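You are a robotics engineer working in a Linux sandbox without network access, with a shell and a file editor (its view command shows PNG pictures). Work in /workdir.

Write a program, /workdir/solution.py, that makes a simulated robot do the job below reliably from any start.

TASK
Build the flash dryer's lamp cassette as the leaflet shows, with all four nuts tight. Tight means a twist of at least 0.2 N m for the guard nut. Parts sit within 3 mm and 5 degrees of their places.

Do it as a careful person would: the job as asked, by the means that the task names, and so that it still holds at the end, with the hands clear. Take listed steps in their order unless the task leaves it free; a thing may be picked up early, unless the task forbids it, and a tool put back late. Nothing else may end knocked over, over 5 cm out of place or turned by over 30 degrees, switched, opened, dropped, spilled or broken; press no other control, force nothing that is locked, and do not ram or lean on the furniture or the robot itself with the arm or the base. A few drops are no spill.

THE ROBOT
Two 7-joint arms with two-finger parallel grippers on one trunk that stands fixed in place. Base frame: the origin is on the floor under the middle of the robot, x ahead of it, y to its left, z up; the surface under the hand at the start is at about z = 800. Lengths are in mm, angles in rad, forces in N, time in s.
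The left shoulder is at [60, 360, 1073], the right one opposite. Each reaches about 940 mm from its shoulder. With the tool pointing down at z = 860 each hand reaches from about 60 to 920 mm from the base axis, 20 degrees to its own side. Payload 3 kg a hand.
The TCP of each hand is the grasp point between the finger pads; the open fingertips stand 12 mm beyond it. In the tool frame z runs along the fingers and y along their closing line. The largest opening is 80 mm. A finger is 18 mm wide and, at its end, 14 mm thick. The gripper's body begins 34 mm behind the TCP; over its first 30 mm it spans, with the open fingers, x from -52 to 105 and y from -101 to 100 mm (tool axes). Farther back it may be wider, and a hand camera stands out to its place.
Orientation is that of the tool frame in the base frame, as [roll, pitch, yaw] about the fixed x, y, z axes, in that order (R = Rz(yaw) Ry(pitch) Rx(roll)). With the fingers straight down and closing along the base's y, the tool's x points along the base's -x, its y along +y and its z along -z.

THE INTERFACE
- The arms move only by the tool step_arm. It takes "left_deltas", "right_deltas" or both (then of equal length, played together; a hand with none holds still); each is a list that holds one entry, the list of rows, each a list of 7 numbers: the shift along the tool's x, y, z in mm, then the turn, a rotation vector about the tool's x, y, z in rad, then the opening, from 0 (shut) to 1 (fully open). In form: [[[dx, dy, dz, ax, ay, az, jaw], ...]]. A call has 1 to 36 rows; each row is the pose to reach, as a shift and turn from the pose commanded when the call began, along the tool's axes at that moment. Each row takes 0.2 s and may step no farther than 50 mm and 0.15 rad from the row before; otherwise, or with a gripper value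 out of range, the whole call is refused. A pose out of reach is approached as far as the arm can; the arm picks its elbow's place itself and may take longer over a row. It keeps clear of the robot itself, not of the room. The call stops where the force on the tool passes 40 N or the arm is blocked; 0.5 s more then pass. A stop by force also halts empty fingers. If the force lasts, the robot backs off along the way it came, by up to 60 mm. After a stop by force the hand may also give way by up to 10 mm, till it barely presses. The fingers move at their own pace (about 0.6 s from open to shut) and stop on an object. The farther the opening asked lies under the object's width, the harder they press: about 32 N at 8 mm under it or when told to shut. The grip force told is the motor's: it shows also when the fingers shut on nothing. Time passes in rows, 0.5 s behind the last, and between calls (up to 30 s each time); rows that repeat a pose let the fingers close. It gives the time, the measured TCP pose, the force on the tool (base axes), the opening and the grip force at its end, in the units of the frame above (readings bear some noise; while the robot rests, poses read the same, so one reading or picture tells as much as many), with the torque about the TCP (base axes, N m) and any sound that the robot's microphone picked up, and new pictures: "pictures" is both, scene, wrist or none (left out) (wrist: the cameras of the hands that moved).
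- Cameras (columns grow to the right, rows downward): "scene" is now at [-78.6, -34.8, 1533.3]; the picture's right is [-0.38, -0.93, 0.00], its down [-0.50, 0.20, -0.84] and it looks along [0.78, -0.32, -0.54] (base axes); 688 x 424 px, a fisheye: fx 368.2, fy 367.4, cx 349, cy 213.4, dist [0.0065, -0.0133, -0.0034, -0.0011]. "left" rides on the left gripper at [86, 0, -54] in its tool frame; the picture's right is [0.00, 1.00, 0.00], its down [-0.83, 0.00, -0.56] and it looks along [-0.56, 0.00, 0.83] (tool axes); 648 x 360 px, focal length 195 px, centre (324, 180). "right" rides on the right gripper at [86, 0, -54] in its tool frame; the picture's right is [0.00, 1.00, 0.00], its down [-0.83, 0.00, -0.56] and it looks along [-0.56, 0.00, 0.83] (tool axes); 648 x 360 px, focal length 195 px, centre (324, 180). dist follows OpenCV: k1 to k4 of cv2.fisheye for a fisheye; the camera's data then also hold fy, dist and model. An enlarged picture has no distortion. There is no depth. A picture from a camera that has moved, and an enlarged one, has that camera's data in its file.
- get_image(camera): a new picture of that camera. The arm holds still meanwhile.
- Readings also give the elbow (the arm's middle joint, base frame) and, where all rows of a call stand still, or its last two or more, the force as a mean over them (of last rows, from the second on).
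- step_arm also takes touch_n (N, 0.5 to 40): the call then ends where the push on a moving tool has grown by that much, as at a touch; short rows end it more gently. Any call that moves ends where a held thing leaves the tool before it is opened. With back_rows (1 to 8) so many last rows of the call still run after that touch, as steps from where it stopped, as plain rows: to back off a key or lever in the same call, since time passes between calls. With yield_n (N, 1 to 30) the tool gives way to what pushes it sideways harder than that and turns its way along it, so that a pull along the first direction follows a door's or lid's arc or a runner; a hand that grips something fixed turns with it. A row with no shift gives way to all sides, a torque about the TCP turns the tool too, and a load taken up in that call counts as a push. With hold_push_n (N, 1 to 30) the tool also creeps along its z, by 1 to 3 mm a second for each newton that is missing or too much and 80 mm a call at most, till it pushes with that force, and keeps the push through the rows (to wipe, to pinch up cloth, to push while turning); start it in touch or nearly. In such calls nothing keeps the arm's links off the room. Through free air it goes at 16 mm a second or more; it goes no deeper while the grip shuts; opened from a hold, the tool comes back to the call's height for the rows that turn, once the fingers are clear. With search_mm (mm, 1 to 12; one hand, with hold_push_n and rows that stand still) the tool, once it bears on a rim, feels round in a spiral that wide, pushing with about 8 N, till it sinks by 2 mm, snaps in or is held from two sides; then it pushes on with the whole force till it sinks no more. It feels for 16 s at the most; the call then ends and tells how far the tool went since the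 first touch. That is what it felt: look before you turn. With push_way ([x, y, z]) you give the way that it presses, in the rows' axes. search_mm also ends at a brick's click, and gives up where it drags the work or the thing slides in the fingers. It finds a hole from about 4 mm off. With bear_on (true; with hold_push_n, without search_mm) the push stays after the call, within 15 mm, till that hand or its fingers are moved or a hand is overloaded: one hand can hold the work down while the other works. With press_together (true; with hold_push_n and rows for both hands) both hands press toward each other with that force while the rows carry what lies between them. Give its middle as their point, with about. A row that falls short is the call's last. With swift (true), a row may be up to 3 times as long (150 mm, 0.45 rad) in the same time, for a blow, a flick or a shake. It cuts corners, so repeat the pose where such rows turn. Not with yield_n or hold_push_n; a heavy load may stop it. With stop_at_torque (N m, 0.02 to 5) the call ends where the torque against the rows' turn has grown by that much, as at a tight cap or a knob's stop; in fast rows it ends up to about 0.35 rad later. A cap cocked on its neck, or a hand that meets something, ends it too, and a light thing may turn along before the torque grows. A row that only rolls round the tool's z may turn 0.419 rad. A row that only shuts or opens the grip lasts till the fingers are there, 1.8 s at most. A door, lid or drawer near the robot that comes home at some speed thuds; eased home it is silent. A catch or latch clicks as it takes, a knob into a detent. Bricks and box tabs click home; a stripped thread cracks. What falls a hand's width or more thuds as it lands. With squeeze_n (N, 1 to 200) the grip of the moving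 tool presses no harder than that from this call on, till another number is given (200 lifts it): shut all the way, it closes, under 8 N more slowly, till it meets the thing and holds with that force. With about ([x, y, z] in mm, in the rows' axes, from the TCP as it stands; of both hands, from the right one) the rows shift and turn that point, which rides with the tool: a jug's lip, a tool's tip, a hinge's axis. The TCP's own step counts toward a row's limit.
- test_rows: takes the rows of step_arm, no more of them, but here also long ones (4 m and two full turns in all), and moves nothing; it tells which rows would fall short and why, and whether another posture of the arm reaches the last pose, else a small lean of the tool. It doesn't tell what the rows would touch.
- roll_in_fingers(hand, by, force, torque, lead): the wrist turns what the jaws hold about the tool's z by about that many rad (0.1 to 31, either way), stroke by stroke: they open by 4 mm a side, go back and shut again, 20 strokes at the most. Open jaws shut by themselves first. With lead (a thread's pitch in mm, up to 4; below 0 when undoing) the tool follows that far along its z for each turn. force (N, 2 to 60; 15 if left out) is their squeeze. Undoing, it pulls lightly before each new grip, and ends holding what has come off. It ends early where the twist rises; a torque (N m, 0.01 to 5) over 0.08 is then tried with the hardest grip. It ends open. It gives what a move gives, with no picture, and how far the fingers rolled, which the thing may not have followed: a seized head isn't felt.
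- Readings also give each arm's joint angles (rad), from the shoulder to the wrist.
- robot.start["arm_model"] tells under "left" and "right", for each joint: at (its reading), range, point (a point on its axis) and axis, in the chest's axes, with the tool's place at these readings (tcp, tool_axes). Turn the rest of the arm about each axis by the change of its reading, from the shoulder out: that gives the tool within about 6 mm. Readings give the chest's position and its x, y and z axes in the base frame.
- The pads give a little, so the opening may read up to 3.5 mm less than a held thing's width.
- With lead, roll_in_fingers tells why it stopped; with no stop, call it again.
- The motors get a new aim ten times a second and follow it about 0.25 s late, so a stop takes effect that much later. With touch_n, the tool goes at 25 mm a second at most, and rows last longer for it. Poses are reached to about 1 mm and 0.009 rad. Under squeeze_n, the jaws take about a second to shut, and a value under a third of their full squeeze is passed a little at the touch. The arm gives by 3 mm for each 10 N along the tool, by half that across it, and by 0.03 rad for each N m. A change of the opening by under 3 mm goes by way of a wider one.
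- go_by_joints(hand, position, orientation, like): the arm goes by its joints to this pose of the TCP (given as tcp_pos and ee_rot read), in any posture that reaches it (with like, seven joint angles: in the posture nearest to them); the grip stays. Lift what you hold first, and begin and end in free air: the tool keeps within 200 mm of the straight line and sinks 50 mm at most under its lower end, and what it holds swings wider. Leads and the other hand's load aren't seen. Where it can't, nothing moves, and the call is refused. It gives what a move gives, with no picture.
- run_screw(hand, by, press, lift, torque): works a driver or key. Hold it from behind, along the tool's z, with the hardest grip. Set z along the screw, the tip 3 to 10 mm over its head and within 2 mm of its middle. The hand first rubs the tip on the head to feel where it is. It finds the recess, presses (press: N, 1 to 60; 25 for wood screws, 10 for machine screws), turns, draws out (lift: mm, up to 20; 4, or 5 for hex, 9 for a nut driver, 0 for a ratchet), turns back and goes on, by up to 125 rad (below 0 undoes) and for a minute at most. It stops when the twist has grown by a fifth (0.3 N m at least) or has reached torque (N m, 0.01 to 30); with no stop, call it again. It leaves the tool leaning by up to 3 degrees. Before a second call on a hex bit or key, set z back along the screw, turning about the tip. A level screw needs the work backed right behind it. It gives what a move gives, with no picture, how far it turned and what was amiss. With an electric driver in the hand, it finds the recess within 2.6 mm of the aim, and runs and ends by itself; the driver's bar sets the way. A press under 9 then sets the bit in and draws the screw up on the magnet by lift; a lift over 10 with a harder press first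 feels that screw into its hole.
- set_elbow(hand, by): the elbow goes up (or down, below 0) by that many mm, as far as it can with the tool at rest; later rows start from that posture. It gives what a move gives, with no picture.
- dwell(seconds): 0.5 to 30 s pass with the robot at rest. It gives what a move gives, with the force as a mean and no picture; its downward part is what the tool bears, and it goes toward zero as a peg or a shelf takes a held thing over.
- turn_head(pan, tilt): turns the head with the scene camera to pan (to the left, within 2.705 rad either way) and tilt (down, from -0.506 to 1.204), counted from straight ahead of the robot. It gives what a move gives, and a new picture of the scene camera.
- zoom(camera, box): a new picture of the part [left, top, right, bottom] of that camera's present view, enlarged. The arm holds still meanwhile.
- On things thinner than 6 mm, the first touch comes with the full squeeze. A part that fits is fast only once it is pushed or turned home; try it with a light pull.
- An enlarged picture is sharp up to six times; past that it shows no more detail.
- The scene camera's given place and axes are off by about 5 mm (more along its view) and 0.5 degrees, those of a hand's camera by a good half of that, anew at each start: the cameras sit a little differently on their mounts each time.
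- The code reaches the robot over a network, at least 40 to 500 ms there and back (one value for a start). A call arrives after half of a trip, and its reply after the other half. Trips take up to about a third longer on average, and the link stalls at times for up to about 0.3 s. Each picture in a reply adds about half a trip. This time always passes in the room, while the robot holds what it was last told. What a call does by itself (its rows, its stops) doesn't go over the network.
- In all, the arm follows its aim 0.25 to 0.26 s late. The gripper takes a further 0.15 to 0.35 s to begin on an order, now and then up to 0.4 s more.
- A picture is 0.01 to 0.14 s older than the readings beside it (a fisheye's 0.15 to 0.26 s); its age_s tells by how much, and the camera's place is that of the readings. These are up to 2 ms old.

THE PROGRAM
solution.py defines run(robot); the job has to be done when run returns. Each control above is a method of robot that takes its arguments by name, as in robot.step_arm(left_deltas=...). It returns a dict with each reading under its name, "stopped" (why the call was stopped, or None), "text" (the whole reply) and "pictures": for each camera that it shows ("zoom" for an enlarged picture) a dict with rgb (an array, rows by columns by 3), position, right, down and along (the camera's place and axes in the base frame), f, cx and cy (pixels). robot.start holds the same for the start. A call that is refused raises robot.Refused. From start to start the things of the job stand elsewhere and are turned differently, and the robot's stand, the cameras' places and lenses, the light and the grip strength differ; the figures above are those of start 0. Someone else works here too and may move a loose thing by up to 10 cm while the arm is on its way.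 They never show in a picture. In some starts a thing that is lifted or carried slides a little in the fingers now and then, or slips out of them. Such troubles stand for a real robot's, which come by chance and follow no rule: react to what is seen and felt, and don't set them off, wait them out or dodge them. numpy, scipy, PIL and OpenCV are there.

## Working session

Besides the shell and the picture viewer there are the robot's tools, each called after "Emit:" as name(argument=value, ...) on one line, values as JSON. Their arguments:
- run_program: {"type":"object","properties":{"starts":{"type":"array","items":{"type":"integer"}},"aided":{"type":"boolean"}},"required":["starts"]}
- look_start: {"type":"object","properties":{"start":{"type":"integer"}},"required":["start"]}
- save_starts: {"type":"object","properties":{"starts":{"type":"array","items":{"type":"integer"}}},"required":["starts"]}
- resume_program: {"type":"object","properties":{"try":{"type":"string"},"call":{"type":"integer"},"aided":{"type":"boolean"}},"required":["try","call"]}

Start 0 reads:
t: 0.0
left_tcp_pos: [591.4, 371.2, 1087.2]
left_ee_rot: [-3.141, 0.0, -3.142]
left_contact_force: [-0.7, -0.2, 0.6]
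left_wrist_torque: [-0.01, -0.01, -0.02]
left_finger_gap: 80.2
left_gripper_force: 0.0
left_joint angles: [-0.017, -0.059, -0.003, 2.096, 0.0, 1.105, -0.021]
left_elbow: [121.5, 360.2, 1394.4]
right_tcp_pos: [517.3, -146.8, 1136.0]
right_ee_rot: [-3.142, 0.0, 3.141]
right_contact_force: [0.0, -0.9, 0.5]
right_wrist_torque: [0.0, -0.03, -0.03]
right_finger_gap: 80.1
right_gripper_force: 0.0
right_joint angles: [0.337, -0.171, 0.094, 2.094, 0.017, 1.218, 0.422]
right_elbow: [86.4, -345.2, 1398.2]
chest position: [0.0, -0.0, 1073.0]
chest axes: [[1.0, 0.0, 0.0], [0.0, 1.0, 0.0], [0.0, 0.0, 1.0]]
head pan, tilt: [-0.387, 0.572]
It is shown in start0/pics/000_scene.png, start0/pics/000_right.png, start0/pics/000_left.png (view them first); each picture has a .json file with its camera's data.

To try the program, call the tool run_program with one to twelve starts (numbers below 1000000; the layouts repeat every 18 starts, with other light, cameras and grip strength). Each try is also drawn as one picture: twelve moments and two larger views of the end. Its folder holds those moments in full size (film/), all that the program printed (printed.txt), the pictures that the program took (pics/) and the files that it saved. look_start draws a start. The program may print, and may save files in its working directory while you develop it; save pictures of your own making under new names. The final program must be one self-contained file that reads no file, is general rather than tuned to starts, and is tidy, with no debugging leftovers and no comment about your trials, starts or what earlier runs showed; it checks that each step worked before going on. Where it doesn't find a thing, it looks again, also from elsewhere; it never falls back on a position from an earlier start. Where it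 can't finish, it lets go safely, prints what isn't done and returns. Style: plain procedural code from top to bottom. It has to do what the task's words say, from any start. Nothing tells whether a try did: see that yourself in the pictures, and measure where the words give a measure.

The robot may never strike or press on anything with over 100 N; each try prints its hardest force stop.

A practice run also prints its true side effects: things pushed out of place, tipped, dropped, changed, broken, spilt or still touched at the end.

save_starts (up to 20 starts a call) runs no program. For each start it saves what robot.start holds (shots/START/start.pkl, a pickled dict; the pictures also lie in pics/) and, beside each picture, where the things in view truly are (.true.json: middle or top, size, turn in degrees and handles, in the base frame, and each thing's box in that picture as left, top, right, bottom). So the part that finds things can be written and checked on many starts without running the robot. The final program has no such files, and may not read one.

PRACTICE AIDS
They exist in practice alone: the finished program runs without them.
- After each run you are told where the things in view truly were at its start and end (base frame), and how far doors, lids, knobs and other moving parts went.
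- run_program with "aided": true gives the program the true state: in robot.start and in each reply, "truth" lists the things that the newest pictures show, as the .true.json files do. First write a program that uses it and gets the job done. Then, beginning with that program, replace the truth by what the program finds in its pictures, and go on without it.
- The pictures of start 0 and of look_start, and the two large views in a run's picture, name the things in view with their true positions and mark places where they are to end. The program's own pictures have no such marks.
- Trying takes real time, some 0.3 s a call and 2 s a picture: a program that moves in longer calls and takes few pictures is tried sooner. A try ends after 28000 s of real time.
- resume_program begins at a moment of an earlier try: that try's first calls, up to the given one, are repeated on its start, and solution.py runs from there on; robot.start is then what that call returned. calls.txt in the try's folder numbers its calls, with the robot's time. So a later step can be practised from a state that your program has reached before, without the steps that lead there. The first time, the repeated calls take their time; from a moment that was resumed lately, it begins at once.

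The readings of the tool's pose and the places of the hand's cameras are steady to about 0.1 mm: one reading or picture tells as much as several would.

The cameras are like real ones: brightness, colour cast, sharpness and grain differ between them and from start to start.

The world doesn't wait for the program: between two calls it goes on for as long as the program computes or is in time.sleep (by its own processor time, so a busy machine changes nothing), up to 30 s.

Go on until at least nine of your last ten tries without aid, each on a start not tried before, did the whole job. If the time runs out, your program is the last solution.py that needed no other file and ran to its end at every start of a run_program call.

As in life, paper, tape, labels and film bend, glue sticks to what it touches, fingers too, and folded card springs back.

```bash
cd /workdir; ls -laR . | head -50; cat start0/pics/*.json; nproc; free -g
```

```text
.:
total 16
drwxr-xr-x  4 agent agent 4096 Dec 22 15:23 .
drwxr-xr-x 22 root  root  4096 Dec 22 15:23 ..
drwxr-xr-x  2 agent agent 4096 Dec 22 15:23 pics
drwxr-xr-x  3 agent agent 4096 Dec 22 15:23 start0

./pics:
total 8
drwxr-xr-x 2 agent agent 4096 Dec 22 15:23 .
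drwxr-xr-x 4 agent agent 4096 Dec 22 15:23 ..

./start0:
total 12
drwxr-xr-x 3 agent agent 4096 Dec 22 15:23 .
drwxr-xr-x 4 agent agent 4096 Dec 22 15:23 ..
drwxr-xr-x 2 agent agent 4096 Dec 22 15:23 pics

./start0/pics:
total 1072
drwxr-xr-x 2 agent agent   4096 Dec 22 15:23 .
drwxr-xr-x 3 agent agent   4096 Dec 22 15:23 ..
-rw-r--r-- 1 agent agent    191 Jan  1  1970 000_left.json
-rw-r--r-- 1 agent agent 320799 Jan  1  1970 000_left.png
-rw-r--r-- 1 agent agent    193 Jan  1  1970 000_right.json
-rw-r--r-- 1 agent agent 338977 Jan  1  1970 000_right.png
-rw-r--r-- 1 agent agent    275 Jan  1  1970 000_scene.json
-rw-r--r-- 1 agent agent 413301 Jan  1  1970 000_scene.png
{"position": [505.5, 371.6, 1141.2], "right": [-0.0013, 1.0, 0.0002], "down": [0.8273, 0.001, 0.5617], "along": [0.5617, 0.001, -0.8273], "f": 194.8, "cx": 324.0, "cy": 180.0, "age_s": 0.015}{"position": [430.3, -147.5, 1189.9], "right": [-0.0011, 1.0, 0.001], "down": [0.8273, 0.0004, 0.5619], "along": [0.5619, 0.0014, -0.8273], "f": 194.8, "cx": 324.0, "cy": 180.0, "age_s": 0.019}{"position": [-78.6, -34.8, 1533.3], "right": [-0.3774, -0.9261, 0.0], "down": [-0.5022, 0.2046, -0.8402], "along": [0.7781, -0.3171, -0.5423], "f": 368.2, "cx": 349.0, "cy": 213.4, "fy": 367.4, "dist": [0.0065, -0.0133, -0.0034, -0.0011], "model": "fisheye", "age_s": 0.188}2
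               total        used        free      shared  buff/cache   available
Mem:               3           0           3           0           0           3
Swap:              0           0           0
```

View /workdir/start0/pics/000_scene.png

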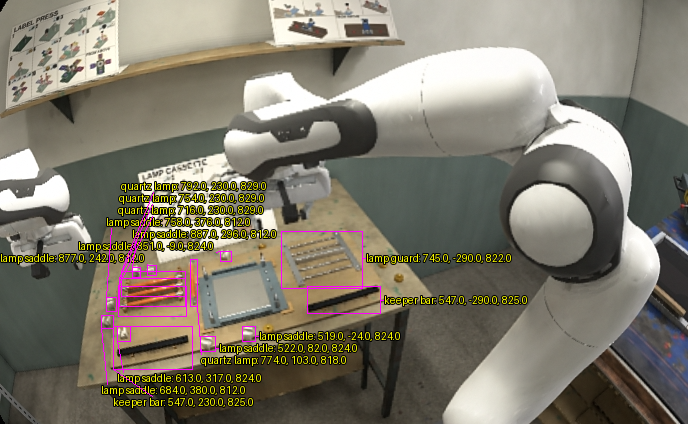

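View /workdir/start0/pics/000_right.png

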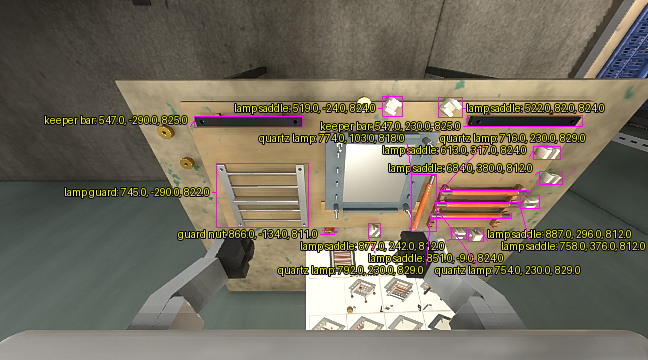

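View /workdir/start0/pics/000_left.png

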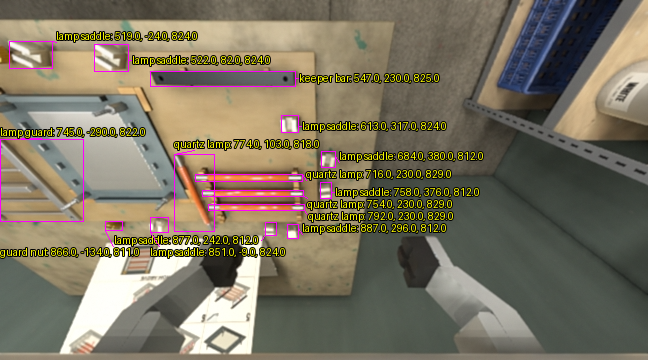

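Emit:
save_starts(starts=[0,1,2,3,4,5,6,7,8,9,10,11,12,13,14,15,16,17])

```text
shots/0: start.pkl, pics/000_scene.true.json, pics/000_right.true.json, pics/000_left.true.json
shots/1: start.pkl, pics/000_scene.true.json, pics/000_right.true.json, pics/000_left.true.json
shots/2: start.pkl, pics/000_scene.true.json, pics/000_right.true.json, pics/000_left.true.json
shots/3: start.pkl, pics/000_scene.true.json, pics/000_right.true.json, pics/000_left.true.json
shots/4: start.pkl, pics/000_scene.true.json, pics/000_right.true.json, pics/000_left.true.json
shots/5: start.pkl, pics/000_scene.true.json, pics/000_right.true.json, pics/000_left.true.json
shots/6: start.pkl, pics/000_scene.true.json, pics/000_right.true.json, pics/000_left.true.json
shots/7: start.pkl, pics/000_scene.true.json, pics/000_right.true.json, pics/000_left.true.json
shots/8: start.pkl, pics/000_scene.true.json, pics/000_right.true.json, pics/000_left.true.json
shots/9: start.pkl, pics/000_scene.true.json, pics/000_right.true.json, pics/000_left.true.json
shots/10: start.pkl, pics/000_scene.true.json, pics/000_right.true.json, pics/000_left.true.json
shots/11: start.pkl, pics/000_scene.true.json, pics/000_right.true.json, pics/000_left.true.json
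shots/12: start.pkl, pics/000_scene.true.json, pics/000_right.true.json, pics/000_left.true.json
shots/13: start.pkl, pics/000_scene.true.json, pics/000_right.true.json, pics/000_left.true.json
shots/14: start.pkl, pics/000_scene.true.json, pics/000_right.true.json, pics/000_left.true.json
shots/15: start.pkl, pics/000_scene.true.json, pics/000_right.true.json, pics/000_left.true.json
shots/16: start.pkl, pics/000_scene.true.json, pics/000_right.true.json, pics/000_left.true.json
shots/17: start.pkl, pics/000_scene.true.json, pics/000_right.true.json, pics/000_left.true.json
```

Emit:
look_start(start=1)

```text
t: 0.0
left_tcp_pos: [560.5, 390.0, 1134.5]
left_ee_rot: [3.142, 0.0, 3.141]
left_contact_force: [-1.1, 0.1, -0.4]
left_wrist_torque: [0.01, -0.02, -0.01]
left_finger_gap: 79.9
left_gripper_force: 0.0
left_joint angles: [-0.051, -0.18, -0.009, 2.108, -0.002, 1.213, -0.059]
left_elbow: [87.1, 361.6, 1399.2]
right_tcp_pos: [406.8, -53.6, 1078.9]
right_ee_rot: [3.141, 0.0, -3.141]
right_contact_force: [0.7, 0.5, 0.6]
right_wrist_torque: [0.01, 0.0, 0.01]
right_finger_gap: 79.9
right_gripper_force: 0.1
right_joint angles: [0.555, -0.262, 0.161, 2.335, 0.047, 1.066, 0.686]
right_elbow: [47.8, -350.0, 1397.0]
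chest position: [-0.0, -0.1, 1073.1]
chest axes: [[1.0, 0.0, 0.0], [0.0, 1.0, 0.0], [0.0, 0.0, 1.0]]
head pan, tilt: [0.009, 0.829]
pictures: runs/002_start1/pics/000_scene.png, runs/002_start1/pics/000_right.png, runs/002_start1/pics/000_left.png
```

```bash
cd /workdir; cat shots/0/pics/000_right.true.json; echo; cat shots/0/pics/000_scene.true.json | head -c 1500; python3 -c "
import pickle
d=pickle.load(open('shots/0/start.pkl','rb'))
for k,v in d.items():
    if k!='pictures': print(k,':',v)
print(d['pictures']['scene'].keys())
"; python3 -V; pip list 2>/dev/null
```

```text
{"time_s": 0.0, "things": [{"name": "lamp saddle", "centre": [613.0, 317.0, 824.0], "size": [20.0, 24.0, 24.0], "yaw": 0.0, "tilt": 0, "foot_top_z": [812.0, 836.0], "box": [533, 146, 560, 159]}, {"name": "lamp saddle", "centre": [877.0, 242.0, 812.0], "size": [20.0, 24.0, 24.0], "yaw": -93.0, "tilt": 0, "foot_top_z": [800.0, 824.0], "box": [451, 227, 466, 239]}, {"name": "lamp saddle", "centre": [519.0, -24.0, 824.0], "size": [20.0, 24.0, 24.0], "yaw": -120.0, "tilt": 0, "foot_top_z": [812.0, 836.0], "box": [382, 96, 402, 116]}, {"name": "lamp saddle", "centre": [851.0, -9.0, 824.0], "size": [20.0, 24.0, 24.0], "yaw": 154.0, "tilt": 0, "foot_top_z": [812.0, 836.0], "box": [368, 223, 380, 237]}, {"name": "lamp saddle", "centre": [522.0, 82.0, 824.0], "size": [20.0, 24.0, 24.0], "yaw": 53.0, "tilt": 0, "foot_top_z": [812.0, 836.0], "box": [438, 97, 462, 117]}, {"name": "lamp saddle", "centre": [684.0, 380.0, 812.0], "size": [20.0, 24.0, 24.0], "yaw": -10.0, "tilt": 0, "foot_top_z": [800.0, 824.0], "box": [539, 171, 562, 184]}, {"name": "lamp saddle", "centre": [887.0, 296.0, 812.0], "size": [20.0, 24.0, 24.0], "yaw": -88.0, "tilt": 90, "foot_top_z": [800.0, 824.0], "box": [468, 229, 483, 241]},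 {"name": "lamp saddle", "centre": [758.0, 376.0, 812.0], "size": [20.0, 24.0, 24.0], "yaw": 96.0, "tilt": 0, "foot_top_z": [800.0, 824.0], "box": [520, 195, 539, 208]}, {"name": "quartz lamp", "centre": [716.0, 230.0, 829.0], "size": [200.0, 13.0, 13.0], "yaw": -90.0, "tilt": 9, "foot_top_z": [821.0, 836.0], "box": [440, 190, 528, 195]}, {"name": "quartz lamp", "centre": [754.0, 230.0, 829.0], "size": [200.0, 13.0, 13.0], "yaw": -90.0, "tilt": 9, "foot_top_z": [821.0, 836.0], "box": [435, 202, 519, 207]}, {"name": "quartz lamp", "centre": [792.0, 230.0, 829.0], "size": [200.0, 13.0, 13.0], "yaw": -90.0, "tilt": 9, "foot_top_z": [821.0, 836.0], "box": [430, 213, 511, 218]}, {"name": "quartz lamp", "centre": [774.0, 103.0, 818.0], "size": [200.0, 13.0, 13.0], "yaw": 180.0, "tilt": 11, "foot_top_z": [811.0, 826.0], "box": [411, 174, 436, 231]}, {"name": "keeper bar", "centre": [547.0, 230.0, 825.0], "size": [200.0, 18.0, 10.0], "yaw": -90.0, "tilt": 0, "foot_top_z": [820.0, 830.0], "box": [467, 115, 582, 126]}, {"name": "keeper bar", "centre": [547.0, -290.0, 825.0], "size": [200.0, 18.0, 10.0], "yaw": -90.0, "tilt": 0, "foot_top_z": [820.0, 830.0], "box": [194, 116, 302, 127]}, {"name": "lamp guard", "centre": [745.0, -290.0, 822.0], "size": [194.0, 200.0, 20.0], "yaw": -90.0, "tilt": 0, "foot_top_z": [812.0, 832.0], "box": [216, 163, 308, 227]}, {"name": "guard nut", "centre": [866.0, -134.0, 811.0], "size": [27.0, 27.0, 16.0], "yaw": -68.0, "tilt": 23, "foot_top_z": [796.0, 825.0], "box": [324, 227, 334, 234]}]}
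{"time_s": 0.0, "things": [{"name": "lamp saddle", "centre": [613.0, 317.0, 824.0], "size": [20.0, 24.0, 24.0], "yaw": 0.0, "tilt": 0, "foot_top_z": [812.0, 836.0], "box": [117, 326, 130, 341]}, {"name": "lamp saddle", "centre": [877.0, 242.0, 812.0], "size": [20.0, 24.0, 24.0], "yaw": -93.0, "tilt": 0, "foot_top_z": [800.0, 824.0], "box": [147, 265, 156, 275]}, {"name": "lamp saddle", "centre": [519.0, -24.0, 824.0], "size": [20.0, 24.0, 24.0], "yaw": -120.0, "tilt": 0, "foot_top_z": [812.0, 836.0], "box": [242, 326, 255, 341]}, {"name": "lamp saddle", "centre": [851.0, -9.0, 824.0], "size": [20.0, 24.0, 24.0], "yaw": 154.0, "tilt": 0, "foot_top_z": [812.0, 836.0], "box": [220, 251, 231, 261]}, {"name": "lamp saddle", "centre": [522.0, 82.0, 824.0], "size": [20.0, 24.0, 24.0], "yaw": 53.0, "tilt": 0, "foot_top_z": [812.0, 836.0], "box": [200, 336, 215, 351]}, {"name": "lamp saddle", "centre": [684.0, 380.0, 812.0], "size": [20.0, 24.0, 24.0], "yaw": -10.0, "tilt": 0, "foot_top_z": [800.0, 824.0], "box": [101, 315, 113, 328]}, {"name": "lamp saddle", "centre": [887.0, 296.0, 812.0], "size": [20.0, 24.0, 24.0], "yaw": -88.0, "tilt": 90, "foot_top_z": [800.0, 824.0], "box": [132, 267, 140, 277]}, {"name": "lamp saddle", "centre": [758.0, 376.0, 812.0], "size": [20.0, 24.0, 24.0], "yaw": 96.0, "tilt": 0, "foot_top_z": [800.0, 824.0], "box": [106, 297, 116, 311]}, {"name": "quartz lamp", "centre": [716.0, 230.0, 829.0], "size": [200.0, 13.0, 13.0], "yaw": -90.0, "tilt": 9, "foot_stopped : None
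text : t: 0.0
left_tcp_pos: [591.4, 371.2, 1087.2]
left_ee_rot: [-3.141, 0.0, -3.142]
left_contact_force: [-0.7, -0.2, 0.6]
left_wrist_torque: [-0.01, -0.01, -0.02]
left_finger_gap: 80.2
left_gripper_force: 0.0
left_joint angles: [-0.017, -0.059, -0.003, 2.096, 0.0, 1.105, -0.021]
left_elbow: [121.5, 360.2, 1394.4]
right_tcp_pos: [517.3, -146.8, 1136.0]
right_ee_rot: [-3.142, 0.0, 3.141]
right_contact_force: [0.0, -0.9, 0.5]
right_wrist_torque: [0.0, -0.03, -0.03]
right_finger_gap: 80.1
right_gripper_force: 0.0
right_joint angles: [0.337, -0.171, 0.094, 2.094, 0.017, 1.218, 0.422]
right_elbow: [86.4, -345.2, 1398.2]
chest position: [0.0, -0.0, 1073.0]
chest axes: [[1.0, 0.0, 0.0], [0.0, 1.0, 0.0], [0.0, 0.0, 1.0]]
head pan, tilt: [-0.387, 0.572]
t : 0.0
left_tcp_pos : [591.4, 371.2, 1087.2]
left_ee_rot : [-3.141, 0.0, -3.142]
left_contact_force : [-0.7, -0.2, 0.6]
left_wrist_torque : [-0.01, -0.01, -0.02]
left_finger_gap : 80.2
left_gripper_force : 0.0
left_joint angles : [-0.017, -0.059, -0.003, 2.096, 0.0, 1.105, -0.021]
left_elbow : [121.5, 360.2, 1394.4]
right_tcp_pos : [517.3, -146.8, 1136.0]
right_ee_rot : [-3.142, 0.0, 3.141]
right_contact_force : [0.0, -0.9, 0.5]
right_wrist_torque : [0.0, -0.03, -0.03]
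right_finger_gap : 80.1
right_gripper_force : 0.0
right_joint angles : [0.337, -0.171, 0.094, 2.094, 0.017, 1.218, 0.422]
right_elbow : [86.4, -345.2, 1398.2]
chest position : [0.0, -0.0, 1073.0]
chest axes : [[1.0, 0.0, 0.0], [0.0, 1.0, 0.0], [0.0, 0.0, 1.0]]
head pan, tilt : [-0.387, 0.572]
arm_model : {'left': {'at': [-0.01815, -0.05986, -0.00297, 2.09701, -0.00017, 1.10462, -0.02077], 'range': [[-2.86234, 2.86234], [-1.72788, 1.72788], [-2.86234, 2.86234], [0.10472, 3.03687], [-2.86234, 2.86234], [-0.57596, 3.12414], [-3.64774, 2.07694]], 'point': [[60.0, 360.0, 0.0], [60.0, 360.0, 0.0], [41.1, 359.7, 315.4], [123.4, 361.4, 320.4], [503.4, 369.3, 221.4], [503.4, 369.3, 221.4], [591.4, 371.2, 114.4]], 'axis': [[0.0, 0.0, -1.0], [-0.0181, 0.9998, 0.0], [0.0599, 0.0011, -0.9982], [-0.021, 0.9998, -0.0002], [-0.8931, -0.0187, 0.4495], [-0.0209, 0.9998, 0.0], [0.0001, 0.0, 1.0]], 'slides': [False, False, False, False, False, False, False], 'tcp': [591.4, 371.2, 14.4], 'tool_axes': [[-1.0, 0.0, 0.0001], [0.0, 1.0, 0.0], [-0.0001, 0.0, -1.0]]}, 'right': {'at': [0.33632, -0.17139, 0.09372, 2.09474, 0.0171, 1.21754, 0.42289], 'range': [[-2.86234, 2.86234], [-1.72788, 1.72788], [-2.86234, 2.86234], [0.10472, 3.03687], [-2.86234, 2.86234], [-0.57596, 3.12414], [-3.64774, 2.07694]], 'point': [[60.0, -360.0, 0.0], [60.0, -360.0, 0.0], [9.1, -377.8, 311.4], [83.0, -343.8, 325.4], [437.0, -182.9, 269.9], [437.0, -182.9, 269.9], [517.2, -146.8, 162.9]], 'axis': [[0.0, 0.0, 1.0], [-0.33, 0.944, 0.0], [-0.161, -0.0563, 0.9854], [-0.4157, 0.9094, -0.016], [0.8556, 0.3851, -0.3459], [-0.4104, 0.9119, 0.0], [0.0001, 0.0001, -1.0]], 'slides': [False, False, False, False, False, False, False], 'tcp': [517.2, -146.8, 62.9], 'tool_axes': [[-1.0, 0.0, -0.0001], [0.0, 1.0, 0.0001], [0.0001, 0.0001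, -1.0]]}}
dict_keys(['position', 'right', 'down', 'along', 'f', 'cx', 'cy', 'fy', 'dist', 'model', 'age_s', 'rgb'])
Python 3.13.15
```

View /workdir/runs/002_start1/pics/000_scene.png

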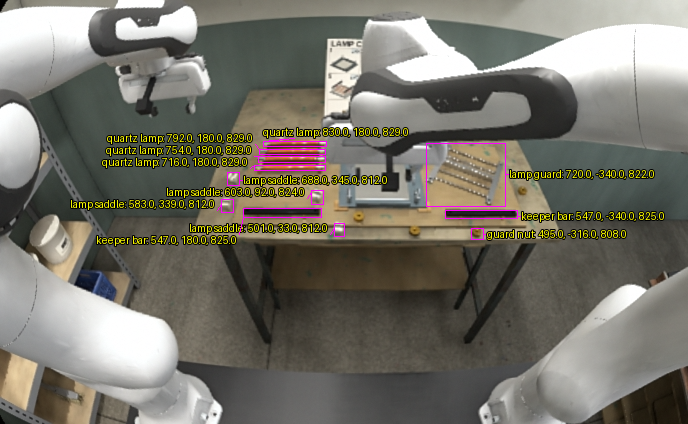

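```bash
cd /workdir; cat > solution.py <<'EOF'
import numpy as np, pickle
from scipy.spatial.transform import Rotation as Rot
def run(robot):
    r=robot.go_by_joints(hand='right',position=[480,-520,1120],orientation=[np.pi,0,np.pi]); print(r['text'])
    r=robot.go_by_joints(hand='left',position=[480,520,1120],orientation=[np.pi,0,np.pi]); print(r['text'])
    r=robot.turn_head(pan=0,tilt=0.72); print(r['text'])
    print(r.keys())
    print(r.get('truth'))
    for box in [[290,90,430,200],[290,90,360,145],[360,90,430,145],[290,135,360,190],[360,135,430,190],[300,180,430,260],[190,170,330,280],[400,170,540,280],[180,150,540,310]]:
        r=robot.zoom(camera='scene',box=box); print(r['text']); print({k:(v if k!='rgb' else v.shape) for k,v in r['pictures']['zoom'].items()})
EOF
python3 - <<'EOF'
import json,glob
for s in range(18):
    T={}
    for c in ['scene','left','right']:
        for t in json.load(open(f'/workdir/shots/{s}/pics/000_{c}.true.json'))['things']:
            T[(t['name'],tuple(t.get('centre',t.get('top',[]))))]=t
    print('START',s)
    for k in sorted(T):
        t=T[k]; print('  ',t['name'],t.get('centre'),t['yaw'],t['tilt'],t['foot_top_z'],{a:b for a,b in t.items() if a not in ('name','centre','yaw','tilt','foot_top_z','box','size')})
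EOF
```

```text
START 0
   guard nut [866.0, -134.0, 811.0] -68.0 23 [796.0, 825.0] {}
   keeper bar [547.0, -290.0, 825.0] -90.0 0 [820.0, 830.0] {}
   keeper bar [547.0, 230.0, 825.0] -90.0 0 [820.0, 830.0] {}
   lamp guard [745.0, -290.0, 822.0] -90.0 0 [812.0, 832.0] {}
   lamp saddle [519.0, -24.0, 824.0] -120.0 0 [812.0, 836.0] {}
   lamp saddle [522.0, 82.0, 824.0] 53.0 0 [812.0, 836.0] {}
   lamp saddle [613.0, 317.0, 824.0] 0.0 0 [812.0, 836.0] {}
   lamp saddle [684.0, 380.0, 812.0] -10.0 0 [800.0, 824.0] {}
   lamp saddle [758.0, 376.0, 812.0] 96.0 0 [800.0, 824.0] {}
   lamp saddle [851.0, -9.0, 824.0] 154.0 0 [812.0, 836.0] {}
   lamp saddle [877.0, 242.0, 812.0] -93.0 0 [800.0, 824.0] {}
   lamp saddle [887.0, 296.0, 812.0] -88.0 90 [800.0, 824.0] {}
   quartz lamp [716.0, 230.0, 829.0] -90.0 9 [821.0, 836.0] {}
   quartz lamp [754.0, 230.0, 829.0] -90.0 9 [821.0, 836.0] {}
   quartz lamp [774.0, 103.0, 818.0] 180.0 11 [811.0, 826.0] {}
   quartz lamp [792.0, 230.0, 829.0] -90.0 9 [821.0, 836.0] {}
START 1
   guard nut [495.0, -316.0, 808.0] 4.0 0 [800.0, 816.0] {}
   keeper bar [547.0, -340.0, 825.0] -90.0 0 [820.0, 830.0] {}
   keeper bar [547.0, 180.0, 825.0] -90.0 0 [820.0, 830.0] {}
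   lamp guard [720.0, -340.0, 822.0] -118.0 0 [812.0, 832.0] {}
   lamp saddle [501.0, 33.0, 812.0] -97.0 0 [800.0, 824.0] {}
   lamp saddle [583.0, 339.0, 812.0] -94.0 0 [800.0, 824.0] {}
   lamp saddle [603.0, 92.0, 824.0] 72.0 0 [812.0, 836.0] {}
   lamp saddle [688.0, 345.0, 812.0] 167.0 0 [800.0, 824.0] {}
   lamp saddle [810.0, -74.0, 824.0] 58.0 0 [812.0, 836.0] {}
   lamp saddle [833.0, -153.0, 824.0] -18.0 0 [812.0, 836.0] {}
   lamp saddle [876.0, -14.0, 812.0] 116.0 0 [800.0, 824.0] {}
   lamp saddle [884.0, 236.0, 812.0] -110.0 0 [800.0, 824.0] {}
   quartz lamp [716.0, 180.0, 829.0] -90.0 9 [821.0, 836.0] {}
   quartz lamp [754.0, 180.0, 829.0] -90.0 9 [821.0, 836.0] {}
   quartz lamp [792.0, 180.0, 829.0] -90.0 9 [821.0, 836.0] {}
   quartz lamp [830.0, 180.0, 829.0] -90.0 9 [821.0, 836.0] {}
START 2
   guard nut [543.0, -238.0, 812.0] 90.0 90 [795.0, 830.0] {}
   guard nut [585.0, -128.0, 820.0] 20.0 0 [812.0, 828.0] {}
   keeper bar [597.0, -340.0, 825.0] -90.0 0 [820.0, 830.0] {}
   keeper bar [597.0, 180.0, 825.0] -90.0 0 [820.0, 830.0] {}
   lamp guard [860.0, -416.0, 822.0] -95.0 0 [812.0, 832.0] {}
   lamp saddle [583.0, -21.0, 824.0] -167.0 0 [812.0, 836.0] {}
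   lamp saddle [585.0, 21.0, 824.0] -15.0 0 [812.0, 836.0] {}
   lamp saddle [616.0, 329.0, 812.0] -112.0 0 [800.0, 824.0] {}
   lamp saddle [637.0, 223.0, 824.0] -45.0 0 [812.0, 836.0] {}
   lamp saddle [678.0, 161.0, 824.0] 115.0 0 [812.0, 836.0] {}
   lamp saddle [689.0, 246.0, 824.0] -67.0 0 [812.0, 836.0] {}
   lamp saddle [876.0, 9.0, 824.0] 129.0 0 [812.0, 836.0] {}
   quartz lamp [766.0, 180.0, 829.0] -90.0 9 [821.0, 836.0] {}
   quartz lamp [810.0, 304.0, 818.0] -177.0 0 [812.0, 825.0] {}
   quartz lamp [842.0, 180.0, 829.0] -90.0 9 [821.0, 836.0] {}
   quartz lamp [880.0, 180.0, 829.0] -90.0 9 [821.0, 836.0] {}
START 3
   guard nut [524.0, -94.0, 820.0] -71.0 0 [812.0, 828.0] {}
   keeper bar [547.0, -340.0, 825.0] -90.0 0 [820.0, 830.0] {}
   keeper bar [547.0, 180.0, 825.0] -90.0 0 [820.0, 830.0] {}
   lamp guard [734.0, -351.0, 822.0] -67.0 0 [812.0, 832.0] {}
   lamp saddle [486.0, 235.0, 810.0] 139.0 90 [800.0, 820.0] {}
   lamp saddle [491.0, 108.0, 812.0] 0.0 0 [800.0, 824.0] {}
   lamp saddle [525.0, -4.0, 824.0] -32.0 0 [812.0, 836.0] {}
   lamp saddle [533.0, 39.0, 824.0] 24.0 0 [812.0, 836.0] {}
   lamp saddle [667.0, 235.0, 824.0] 133.0 0 [812.0, 836.0] {}
   lamp saddle [808.0, -173.0, 824.0] 12.0 0 [812.0, 836.0] {}
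   lamp saddle [825.0, -42.0, 824.0] 21.0 0 [812.0, 836.0] {}
   lamp saddle [875.0, 141.0, 812.0] 103.0 0 [800.0, 824.0] {}
   quartz lamp [613.0, 364.0, 806.0] 164.0 0 [800.0, 813.0] {}
   quartz lamp [716.0, 180.0, 829.0] -90.0 9 [821.0, 836.0] {}
   quartz lamp [754.0, 180.0, 829.0] -90.0 9 [821.0, 836.0] {}
   quartz lamp [792.0, 180.0, 829.0] -90.0 9 [821.0, 836.0] {}
START 4
   guard nut [583.0, -438.0, 820.0] -1.0 0 [812.0, 828.0] {}
   keeper bar [547.0, -440.0, 825.0] -90.0 0 [820.0, 830.0] {}
   keeper bar [547.0, 80.0, 825.0] -90.0 0 [820.0, 830.0] {}
   lamp guard [745.0, -440.0, 822.0] -90.0 0 [812.0, 832.0] {}
   lamp saddle [502.0, 191.0, 818.0] 123.0 30 [800.0, 836.0] {}
   lamp saddle [536.0, -179.0, 824.0] 179.0 0 [812.0, 836.0] {}
   lamp saddle [602.0, -35.0, 824.0] -177.0 0 [812.0, 836.0] {}
   lamp saddle [627.0, 103.0, 824.0] 40.0 0 [812.0, 836.0] {}
   lamp saddle [670.0, 34.0, 824.0] -155.0 0 [812.0, 836.0] {}
   lamp saddle [705.0, 78.0, 824.0] -123.0 0 [812.0, 836.0] {}
   lamp saddle [871.0, 171.0, 812.0] 150.0 0 [800.0, 824.0] {}
   lamp saddle [905.0, 91.0, 812.0] -59.0 0 [800.0, 824.0] {}
   quartz lamp [652.0, 236.0, 807.0] 3.0 169 [799.0, 814.0] {}
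   quartz lamp [754.0, 80.0, 829.0] -90.0 9 [821.0, 836.0] {}
   quartz lamp [792.0, 80.0, 829.0] -90.0 9 [821.0, 836.0] {}
   quartz lamp [867.0, -98.0, 806.0] 91.0 0 [800.0, 813.0] {}
START 5
   guard nut [872.0, -234.0, 812.0] 85.0 90 [795.0, 830.0] {}
   keeper bar [547.0, -390.0, 825.0] -90.0 0 [820.0, 830.0] {}
   keeper bar [547.0, 130.0, 825.0] -90.0 0 [820.0, 830.0] {}
   lamp guard [745.0, -390.0, 822.0] -90.0 0 [812.0, 832.0] {}
   lamp saddle [483.0, 242.0, 812.0] 115.0 90 [800.0, 824.0] {}
   lamp saddle [500.0, -2.0, 818.0] 122.0 28 [800.0, 836.0] {}
   lamp saddle [584.0, 287.0, 810.0] 121.0 90 [800.0, 820.0] {}
   lamp saddle [597.0, 53.0, 824.0] -174.0 0 [812.0, 836.0] {}
   lamp saddle [662.0, 248.0, 824.0] -11.0 0 [812.0, 836.0] {}
   lamp saddle [722.0, 283.0, 812.0] 39.0 0 [800.0, 824.0] {}
   lamp saddle [815.0, -144.0, 824.0] 13.0 0 [812.0, 836.0] {}
   lamp saddle [881.0, -83.0, 810.0] 160.0 90 [800.0, 820.0] {}
   quartz lamp [627.0, 235.0, 818.0] -87.0 11 [811.0, 826.0] {}
   quartz lamp [716.0, 130.0, 829.0] -90.0 9 [821.0, 836.0] {}
   quartz lamp [754.0, 130.0, 829.0] -90.0 9 [821.0, 836.0] {}
   quartz lamp [792.0, 130.0, 829.0] -90.0 9 [821.0, 836.0] {}
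START 6
   guard nut [825.0, -24.0, 820.0] 179.0 0 [812.0, 828.0] {}
   keeper bar [547.0, -290.0, 825.0] -90.0 0 [820.0, 830.0] {}
   keeper bar [547.0, 230.0, 825.0] -90.0 0 [820.0, 830.0] {}
   lamp guard [745.0, -290.0, 822.0] -90.0 0 [812.0, 832.0] {}
   lamp saddle [536.0, -38.0, 824.0] -47.0 0 [812.0, 836.0] {}
   lamp saddle [540.0, 93.0, 824.0] -160.0 0 [812.0, 836.0] {}
   lamp saddle [592.0, 383.0, 812.0] -158.0 0 [800.0, 824.0] {}
   lamp saddle [600.0, 301.0, 824.0] 82.0 0 [812.0, 836.0] {}
   lamp saddle [684.0, 175.0, 824.0] 10.0 0 [812.0, 836.0] {}
   lamp saddle [690.0, 410.0, 812.0] -21.0 0 [800.0, 824.0] {}
   lamp saddle [721.0, 359.0, 824.0] 152.0 0 [812.0, 836.0] {}
   lamp saddle [853.0, 93.0, 824.0] 145.0 0 [812.0, 836.0] {}
   quartz lamp [716.0, 230.0, 829.0] -90.0 9 [821.0, 836.0] {}
   quartz lamp [754.0, 230.0, 829.0] -90.0 9 [821.0, 836.0] {}
   quartz lamp [792.0, 230.0, 829.0] -90.0 9 [821.0, 836.0] {}
   quartz lamp [830.0, 230.0, 829.0] -90.0 9 [821.0, 836.0] {}
START 7
   guard nut [496.0, -265.0, 808.0] 27.0 0 [800.0, 816.0] {}
   keeper bar [547.0, -290.0, 825.0] -90.0 0 [820.0, 830.0] {}
   keeper bar [547.0, 230.0, 825.0] -90.0 0 [820.0, 830.0] {}
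   lamp guard [761.0, -319.0, 822.0] -17.0 0 [812.0, 832.0] {}
   lamp saddle [498.0, 176.0, 812.0] -91.0 0 [800.0, 824.0] {}
   lamp saddle [572.0, 388.0, 812.0] 178.0 90 [800.0, 824.0] {}
   lamp saddle [661.0, 125.0, 824.0] 7.0 0 [812.0, 836.0] {}
   lamp saddle [664.0, 355.0, 824.0] -156.0 0 [812.0, 836.0] {}
   lamp saddle [759.0, 117.0, 824.0] 89.0 0 [812.0, 836.0] {}
   lamp saddle [870.0, 237.0, 818.0] 49.0 27 [800.0, 836.0] {}
   lamp saddle [872.0, -3.0, 812.0] 36.0 0 [800.0, 824.0] {}
   lamp saddle [886.0, -57.0, 812.0] 90.0 90 [800.0, 824.0] {}
   quartz lamp [716.0, 230.0, 829.0] -90.0 9 [821.0, 836.0] {}
   quartz lamp [792.0, 230.0, 829.0] -90.0 9 [821.0, 836.0] {}
   quartz lamp [811.0, -8.0, 818.0] 95.0 0 [812.0, 825.0] {}
   quartz lamp [830.0, 230.0, 829.0] -90.0 9 [821.0, 836.0] {}
START 8
   guard nut [694.0, -286.0, 820.0] -88.0 0 [812.0, 828.0] {}
   keeper bar [547.0, -390.0, 825.0] -90.0 0 [820.0, 830.0] {}
   keeper bar [547.0, 130.0, 825.0] -90.0 0 [820.0, 830.0] {}
   lamp guard [729.0, -461.0, 822.0] -2.0 0 [812.0, 832.0] {}
   lamp saddle [489.0, 28.0, 812.0] -120.0 90 [800.0, 824.0] {}
   lamp saddle [600.0, 66.0, 824.0] 92.0 0 [812.0, 836.0] {}
   lamp saddle [640.0, 245.0, 824.0] 159.0 0 [812.0, 836.0] {}
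   lamp saddle [668.0, 176.0, 824.0] 157.0 0 [812.0, 836.0] {}
   lamp saddle [681.0, 51.0, 824.0] -17.0 0 [812.0, 836.0] {}
   lamp saddle [745.0, 61.0, 824.0] 175.0 0 [812.0, 836.0] {}
   lamp saddle [873.0, 113.0, 812.0] 152.0 0 [800.0, 824.0] {}
   lamp saddle [923.0, 121.0, 812.0] 146.0 0 [800.0, 824.0] {}
   quartz lamp [716.0, 130.0, 829.0] -90.0 9 [821.0, 836.0] {}
   quartz lamp [792.0, 130.0, 829.0] -90.0 9 [821.0, 836.0] {}
   quartz lamp [830.0, 130.0, 829.0] -90.0 9 [821.0, 836.0] {}
   quartz lamp [838.0, -84.0, 818.0] 87.0 11 [811.0, 826.0] {}
START 9
   guard nut [847.0, -261.0, 820.0] 18.0 0 [812.0, 828.0] {}
   keeper bar [547.0, -390.0, 825.0] -90.0 0 [820.0, 830.0] {}
   keeper bar [547.0, 130.0, 825.0] -90.0 0 [820.0, 830.0] {}
   lamp guard [745.0, -390.0, 822.0] -90.0 0 [812.0, 832.0] {}
   lamp saddle [498.0, 279.0, 812.0] -140.0 90 [800.0, 824.0] {}
   lamp saddle [499.0, 181.0, 818.0] -45.0 30 [800.0, 835.0] {}
   lamp saddle [564.0, 296.0, 812.0] 158.0 0 [800.0, 824.0] {}
   lamp saddle [591.0, 151.0, 824.0] -178.0 0 [812.0, 836.0] {}
   lamp saddle [608.0, 39.0, 824.0] -26.0 0 [812.0, 836.0] {}
   lamp saddle [667.0, 300.0, 812.0] 27.0 0 [800.0, 824.0] {}
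   lamp saddle [836.0, 154.0, 824.0] 86.0 0 [812.0, 836.0] {}
   lamp saddle [881.0, 58.0, 812.0] -79.0 90 [800.0, 824.0] {}
   quartz lamp [716.0, 130.0, 829.0] -90.0 9 [821.0, 836.0] {}
   quartz lamp [754.0, 130.0, 829.0] -90.0 9 [821.0, 836.0] {}
   quartz lamp [792.0, 130.0, 829.0] -90.0 9 [821.0, 836.0] {}
   quartz lamp [821.0, -125.0, 818.0] -84.0 0 [812.0, 825.0] {}
START 10
   guard nut [518.0, 4.0, 820.0] 162.0 0 [812.0, 828.0] {}
   keeper bar [547.0, -340.0, 825.0] -90.0 0 [820.0, 830.0] {}
   keeper bar [547.0, 180.0, 825.0] -90.0 0 [820.0, 830.0] {}
   lamp guard [785.0, -345.0, 822.0] -177.0 0 [812.0, 832.0] {}
   lamp saddle [499.0, 204.0, 812.0] 2.0 0 [800.0, 824.0] {}
   lamp saddle [588.0, 228.0, 824.0] 178.0 0 [812.0, 836.0] {}
   lamp saddle [593.0, 347.0, 812.0] -85.0 0 [800.0, 824.0] {}
   lamp saddle [631.0, 70.0, 824.0] -104.0 0 [812.0, 836.0] {}
   lamp saddle [652.0, 133.0, 824.0] -8.0 0 [812.0, 836.0] {}
   lamp saddle [684.0, 338.0, 812.0] 3.0 90 [800.0, 824.0] {}
   lamp saddle [787.0, 337.0, 810.0] -89.0 90 [800.0, 820.0] {}
   lamp saddle [832.0, 13.0, 824.0] 58.0 0 [812.0, 836.0] {}
   quartz lamp [716.0, 180.0, 829.0] -90.0 9 [821.0, 836.0] {}
   quartz lamp [754.0, 180.0, 829.0] -90.0 9 [821.0, 836.0] {}
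   quartz lamp [792.0, 180.0, 829.0] -90.0 9 [821.0, 836.0] {}
   quartz lamp [867.0, 266.0, 806.0] 91.0 34 [797.0, 815.0] {}
START 11
   guard nut [619.0, -189.0, 820.0] 112.0 0 [812.0, 828.0] {}
   keeper bar [547.0, -240.0, 825.0] -90.0 0 [820.0, 830.0] {}
   keeper bar [547.0, 280.0, 825.0] -90.0 0 [820.0, 830.0] {}
   lamp guard [797.0, -321.0, 822.0] 11.0 0 [812.0, 832.0] {}
   lamp saddle [524.0, 116.0, 824.0] -122.0 0 [812.0, 836.0] {}
   lamp saddle [537.0, -21.0, 824.0] -73.0 0 [812.0, 836.0] {}
   lamp saddle [559.0, 407.0, 824.0] -174.0 0 [812.0, 836.0] {}
   lamp saddle [601.0, 170.0, 824.0] 134.0 0 [812.0, 836.0] {}
   lamp saddle [669.0, 230.0, 824.0] -41.0 0 [812.0, 836.0] {}
   lamp saddle [812.0, 51.0, 824.0] -88.0 0 [812.0, 836.0] {}
   lamp saddle [814.0, 96.0, 824.0] 35.0 0 [812.0, 836.0] {}
   lamp saddle [892.0, 324.0, 812.0] -102.0 0 [800.0, 824.0] {}
   quartz lamp [716.0, 280.0, 829.0] -90.0 9 [821.0, 836.0] {}
   quartz lamp [769.0, 456.0, 806.0] -1.0 0 [800.0, 813.0] {}
   quartz lamp [792.0, 280.0, 829.0] -90.0 9 [821.0, 836.0] {}
   quartz lamp [830.0, 280.0, 829.0] -90.0 9 [821.0, 836.0] {}
START 12
   guard nut [621.0, -457.0, 808.0] -110.0 0 [800.0, 816.0] {}
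   keeper bar [597.0, -290.0, 825.0] -90.0 0 [820.0, 830.0] {}
   keeper bar [597.0, 230.0, 825.0] -90.0 0 [820.0, 830.0] {}
   lamp guard [818.0, -321.0, 822.0] -88.0 0 [812.0, 832.0] {}
   lamp saddle [537.0, 201.0, 812.0] 96.0 90 [800.0, 824.0] {}
   lamp saddle [541.0, 301.0, 810.0] -161.0 90 [800.0, 820.0] {}
   lamp saddle [577.0, 40.0, 824.0] -9.0 0 [812.0, 836.0] {}
   lamp saddle [638.0, 358.0, 824.0] -168.0 0 [812.0, 836.0] {}
   lamp saddle [711.0, 213.0, 824.0] -145.0 0 [812.0, 836.0] {}
   lamp saddle [837.0, 381.0, 810.0] 105.0 90 [800.0, 820.0] {}
   lamp saddle [879.0, -16.0, 824.0] -93.0 0 [812.0, 836.0] {}
   lamp saddle [903.0, 175.0, 824.0] 36.0 0 [812.0, 836.0] {}
   quartz lamp [766.0, 230.0, 829.0] -90.0 9 [821.0, 836.0] {}
   quartz lamp [804.0, 230.0, 829.0] -90.0 9 [821.0, 836.0] {}
   quartz lamp [842.0, 230.0, 829.0] -90.0 9 [821.0, 836.0] {}
   quartz lamp [957.0, 309.0, 807.0] -60.0 137 [797.0, 816.0] {}
START 13
   guard nut [686.0, -430.0, 812.0] 131.0 57 [793.0, 831.0] {}
   keeper bar [547.0, -290.0, 825.0] -90.0 0 [820.0, 830.0] {}
   keeper bar [547.0, 230.0, 825.0] -90.0 0 [820.0, 830.0] {}
   lamp guard [745.0, -290.0, 822.0] -90.0 0 [812.0, 832.0] {}
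   lamp saddle [489.0, 75.0, 810.0] -155.0 90 [800.0, 820.0] {}
   lamp saddle [498.0, 293.0, 817.0] -71.0 34 [800.0, 833.0] {}
   lamp saddle [527.0, -121.0, 824.0] -91.0 0 [812.0, 836.0] {}
   lamp saddle [601.0, 392.0, 812.0] 26.0 90 [800.0, 824.0] {}
   lamp saddle [606.0, 137.0, 824.0] 9.0 0 [812.0, 836.0] {}
   lamp saddle [625.0, 414.0, 812.0] -49.0 0 [800.0, 824.0] {}
   lamp saddle [671.0, 333.0, 824.0] 135.0 0 [812.0, 836.0] {}
   lamp saddle [872.0, 258.0, 812.0] 131.0 0 [800.0, 824.0] {}
   quartz lamp [716.0, 230.0, 829.0] -90.0 9 [821.0, 836.0] {}
   quartz lamp [754.0, 230.0, 829.0] -90.0 9 [821.0, 836.0] {}
   quartz lamp [792.0, 230.0, 829.0] -90.0 9 [821.0, 836.0] {}
   quartz lamp [830.0, 230.0, 829.0] -90.0 9 [821.0, 836.0] {}
START 14
   guard nut [537.0, -386.0, 808.0] -159.0 0 [800.0, 816.0] {}
   keeper bar [547.0, -240.0, 825.0] -90.0 0 [820.0, 830.0] {}
   keeper bar [547.0, 280.0, 825.0] -90.0 0 [820.0, 830.0] {}
   lamp guard [736.0, -269.0, 822.0] 6.0 0 [812.0, 832.0] {}
   lamp saddle [536.0, 147.0, 824.0] -32.0 0 [812.0, 836.0] {}
   lamp saddle [620.0, 369.0, 824.0] -141.0 0 [812.0, 836.0] {}
   lamp saddle [674.0, 272.0, 824.0] 70.0 0 [812.0, 836.0] {}
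   lamp saddle [680.0, 186.0, 824.0] -65.0 0 [812.0, 836.0] {}
   lamp saddle [715.0, 435.0, 810.0] -103.0 90 [800.0, 820.0] {}
   lamp saddle [793.0, 271.0, 824.0] -67.0 0 [812.0, 836.0] {}
   lamp saddle [871.0, 216.0, 812.0] -117.0 0 [800.0, 824.0] {}
   lamp saddle [901.0, 266.0, 812.0] 11.0 0 [800.0, 824.0] {}
   quartz lamp [716.0, 280.0, 829.0] -90.0 9 [821.0, 836.0] {}
   quartz lamp [754.0, 280.0, 829.0] -90.0 9 [821.0, 836.0] {}
   quartz lamp [830.0, 280.0, 829.0] -90.0 9 [821.0, 836.0] {}
   quartz lamp [840.0, 50.0, 818.0] -80.0 11 [811.0, 826.0] {}
START 15
   guard nut [500.0, -132.0, 808.0] 12.0 0 [800.0, 816.0] {}
   keeper bar [547.0, -290.0, 825.0] -90.0 0 [820.0, 830.0] {}
   keeper bar [547.0, 230.0, 825.0] -90.0 0 [820.0, 830.0] {}
   lamp guard [745.0, -290.0, 822.0] -90.0 0 [812.0, 832.0] {}
   lamp saddle [522.0, -33.0, 824.0] -135.0 0 [812.0, 836.0] {}
   lamp saddle [583.0, 348.0, 824.0] -168.0 0 [812.0, 836.0] {}
   lamp saddle [601.0, 301.0, 824.0] 0.0 0 [812.0, 836.0] {}
   lamp saddle [623.0, 137.0, 824.0] -98.0 0 [812.0, 836.0] {}
   lamp saddle [657.0, 382.0, 812.0] -13.0 0 [800.0, 824.0] {}
   lamp saddle [682.0, 134.0, 824.0] -80.0 0 [812.0, 836.0] {}
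   lamp saddle [708.0, 398.0, 812.0] 62.0 0 [800.0, 824.0] {}
   lamp saddle [812.0, 61.0, 824.0] -157.0 0 [812.0, 836.0] {}
   quartz lamp [716.0, 230.0, 829.0] -90.0 9 [821.0, 836.0] {}
   quartz lamp [754.0, 230.0, 829.0] -90.0 9 [821.0, 836.0] {}
   quartz lamp [792.0, 230.0, 829.0] -90.0 9 [821.0, 836.0] {}
   quartz lamp [895.0, 257.0, 806.0] 95.0 105 [799.0, 814.0] {}
START 16
   guard nut [497.0, 21.0, 808.0] 28.0 0 [800.0, 816.0] {}
   keeper bar [547.0, -340.0, 825.0] -90.0 0 [820.0, 830.0] {}
   keeper bar [547.0, 180.0, 825.0] -90.0 0 [820.0, 830.0] {}
   lamp guard [745.0, -340.0, 822.0] -90.0 0 [812.0, 832.0] {}
   lamp saddle [521.0, -119.0, 824.0] 153.0 0 [812.0, 836.0] {}
   lamp saddle [594.0, 334.0, 812.0] -157.0 90 [800.0, 824.0] {}
   lamp saddle [634.0, 217.0, 824.0] 26.0 0 [812.0, 836.0] {}
   lamp saddle [670.0, 350.0, 812.0] 99.0 0 [800.0, 824.0] {}
   lamp saddle [678.0, 290.0, 824.0] 109.0 0 [812.0, 836.0] {}
   lamp saddle [730.0, 332.0, 812.0] 70.0 0 [800.0, 824.0] {}
   lamp saddle [852.0, -5.0, 824.0] 76.0 0 [812.0, 836.0] {}
   lamp saddle [881.0, 55.0, 810.0] -132.0 90 [800.0, 820.0] {}
   quartz lamp [716.0, 180.0, 829.0] -90.0 9 [821.0, 836.0] {}
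   quartz lamp [754.0, 180.0, 829.0] -90.0 9 [821.0, 836.0] {}
   quartz lamp [830.0, 180.0, 829.0] -90.0 9 [821.0, 836.0] {}
   quartz lamp [950.0, 244.0, 806.0] 109.0 0 [800.0, 813.0] {}
START 17
   guard nut [821.0, -285.0, 820.0] 172.0 0 [812.0, 828.0] {}
   keeper bar [547.0, -390.0, 825.0] -90.0 0 [820.0, 830.0] {}
   keeper bar [547.0, 130.0, 825.0] -90.0 0 [820.0, 830.0] {}
   lamp guard [758.0, -496.0, 822.0] -20.0 0 [812.0, 832.0] {}
   lamp saddle [503.0, 42.0, 819.0] -133.0 34 [800.0, 837.0] {}
   lamp saddle [567.0, 304.0, 812.0] -148.0 0 [800.0, 824.0] {}
   lamp saddle [596.0, 99.0, 824.0] -67.0 0 [812.0, 836.0] {}
   lamp saddle [617.0, 201.0, 824.0] -111.0 0 [812.0, 836.0] {}
   lamp saddle [630.0, 284.0, 810.0] -83.0 90 [800.0, 820.0] {}
   lamp saddle [667.0, 308.0, 812.0] 97.0 0 [800.0, 824.0] {}
   lamp saddle [681.0, 148.0, 824.0] -177.0 0 [812.0, 836.0] {}
   lamp saddle [835.0, 244.0, 824.0] 92.0 0 [812.0, 836.0] {}
   quartz lamp [716.0, 130.0, 829.0] -90.0 9 [821.0, 836.0] {}
   quartz lamp [754.0, 130.0, 829.0] -90.0 9 [821.0, 836.0] {}
   quartz lamp [792.0, 130.0, 829.0] -90.0 9 [821.0, 836.0] {}
   quartz lamp [836.0, 103.0, 818.0] 101.0 6 [811.0, 826.0] {}
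```

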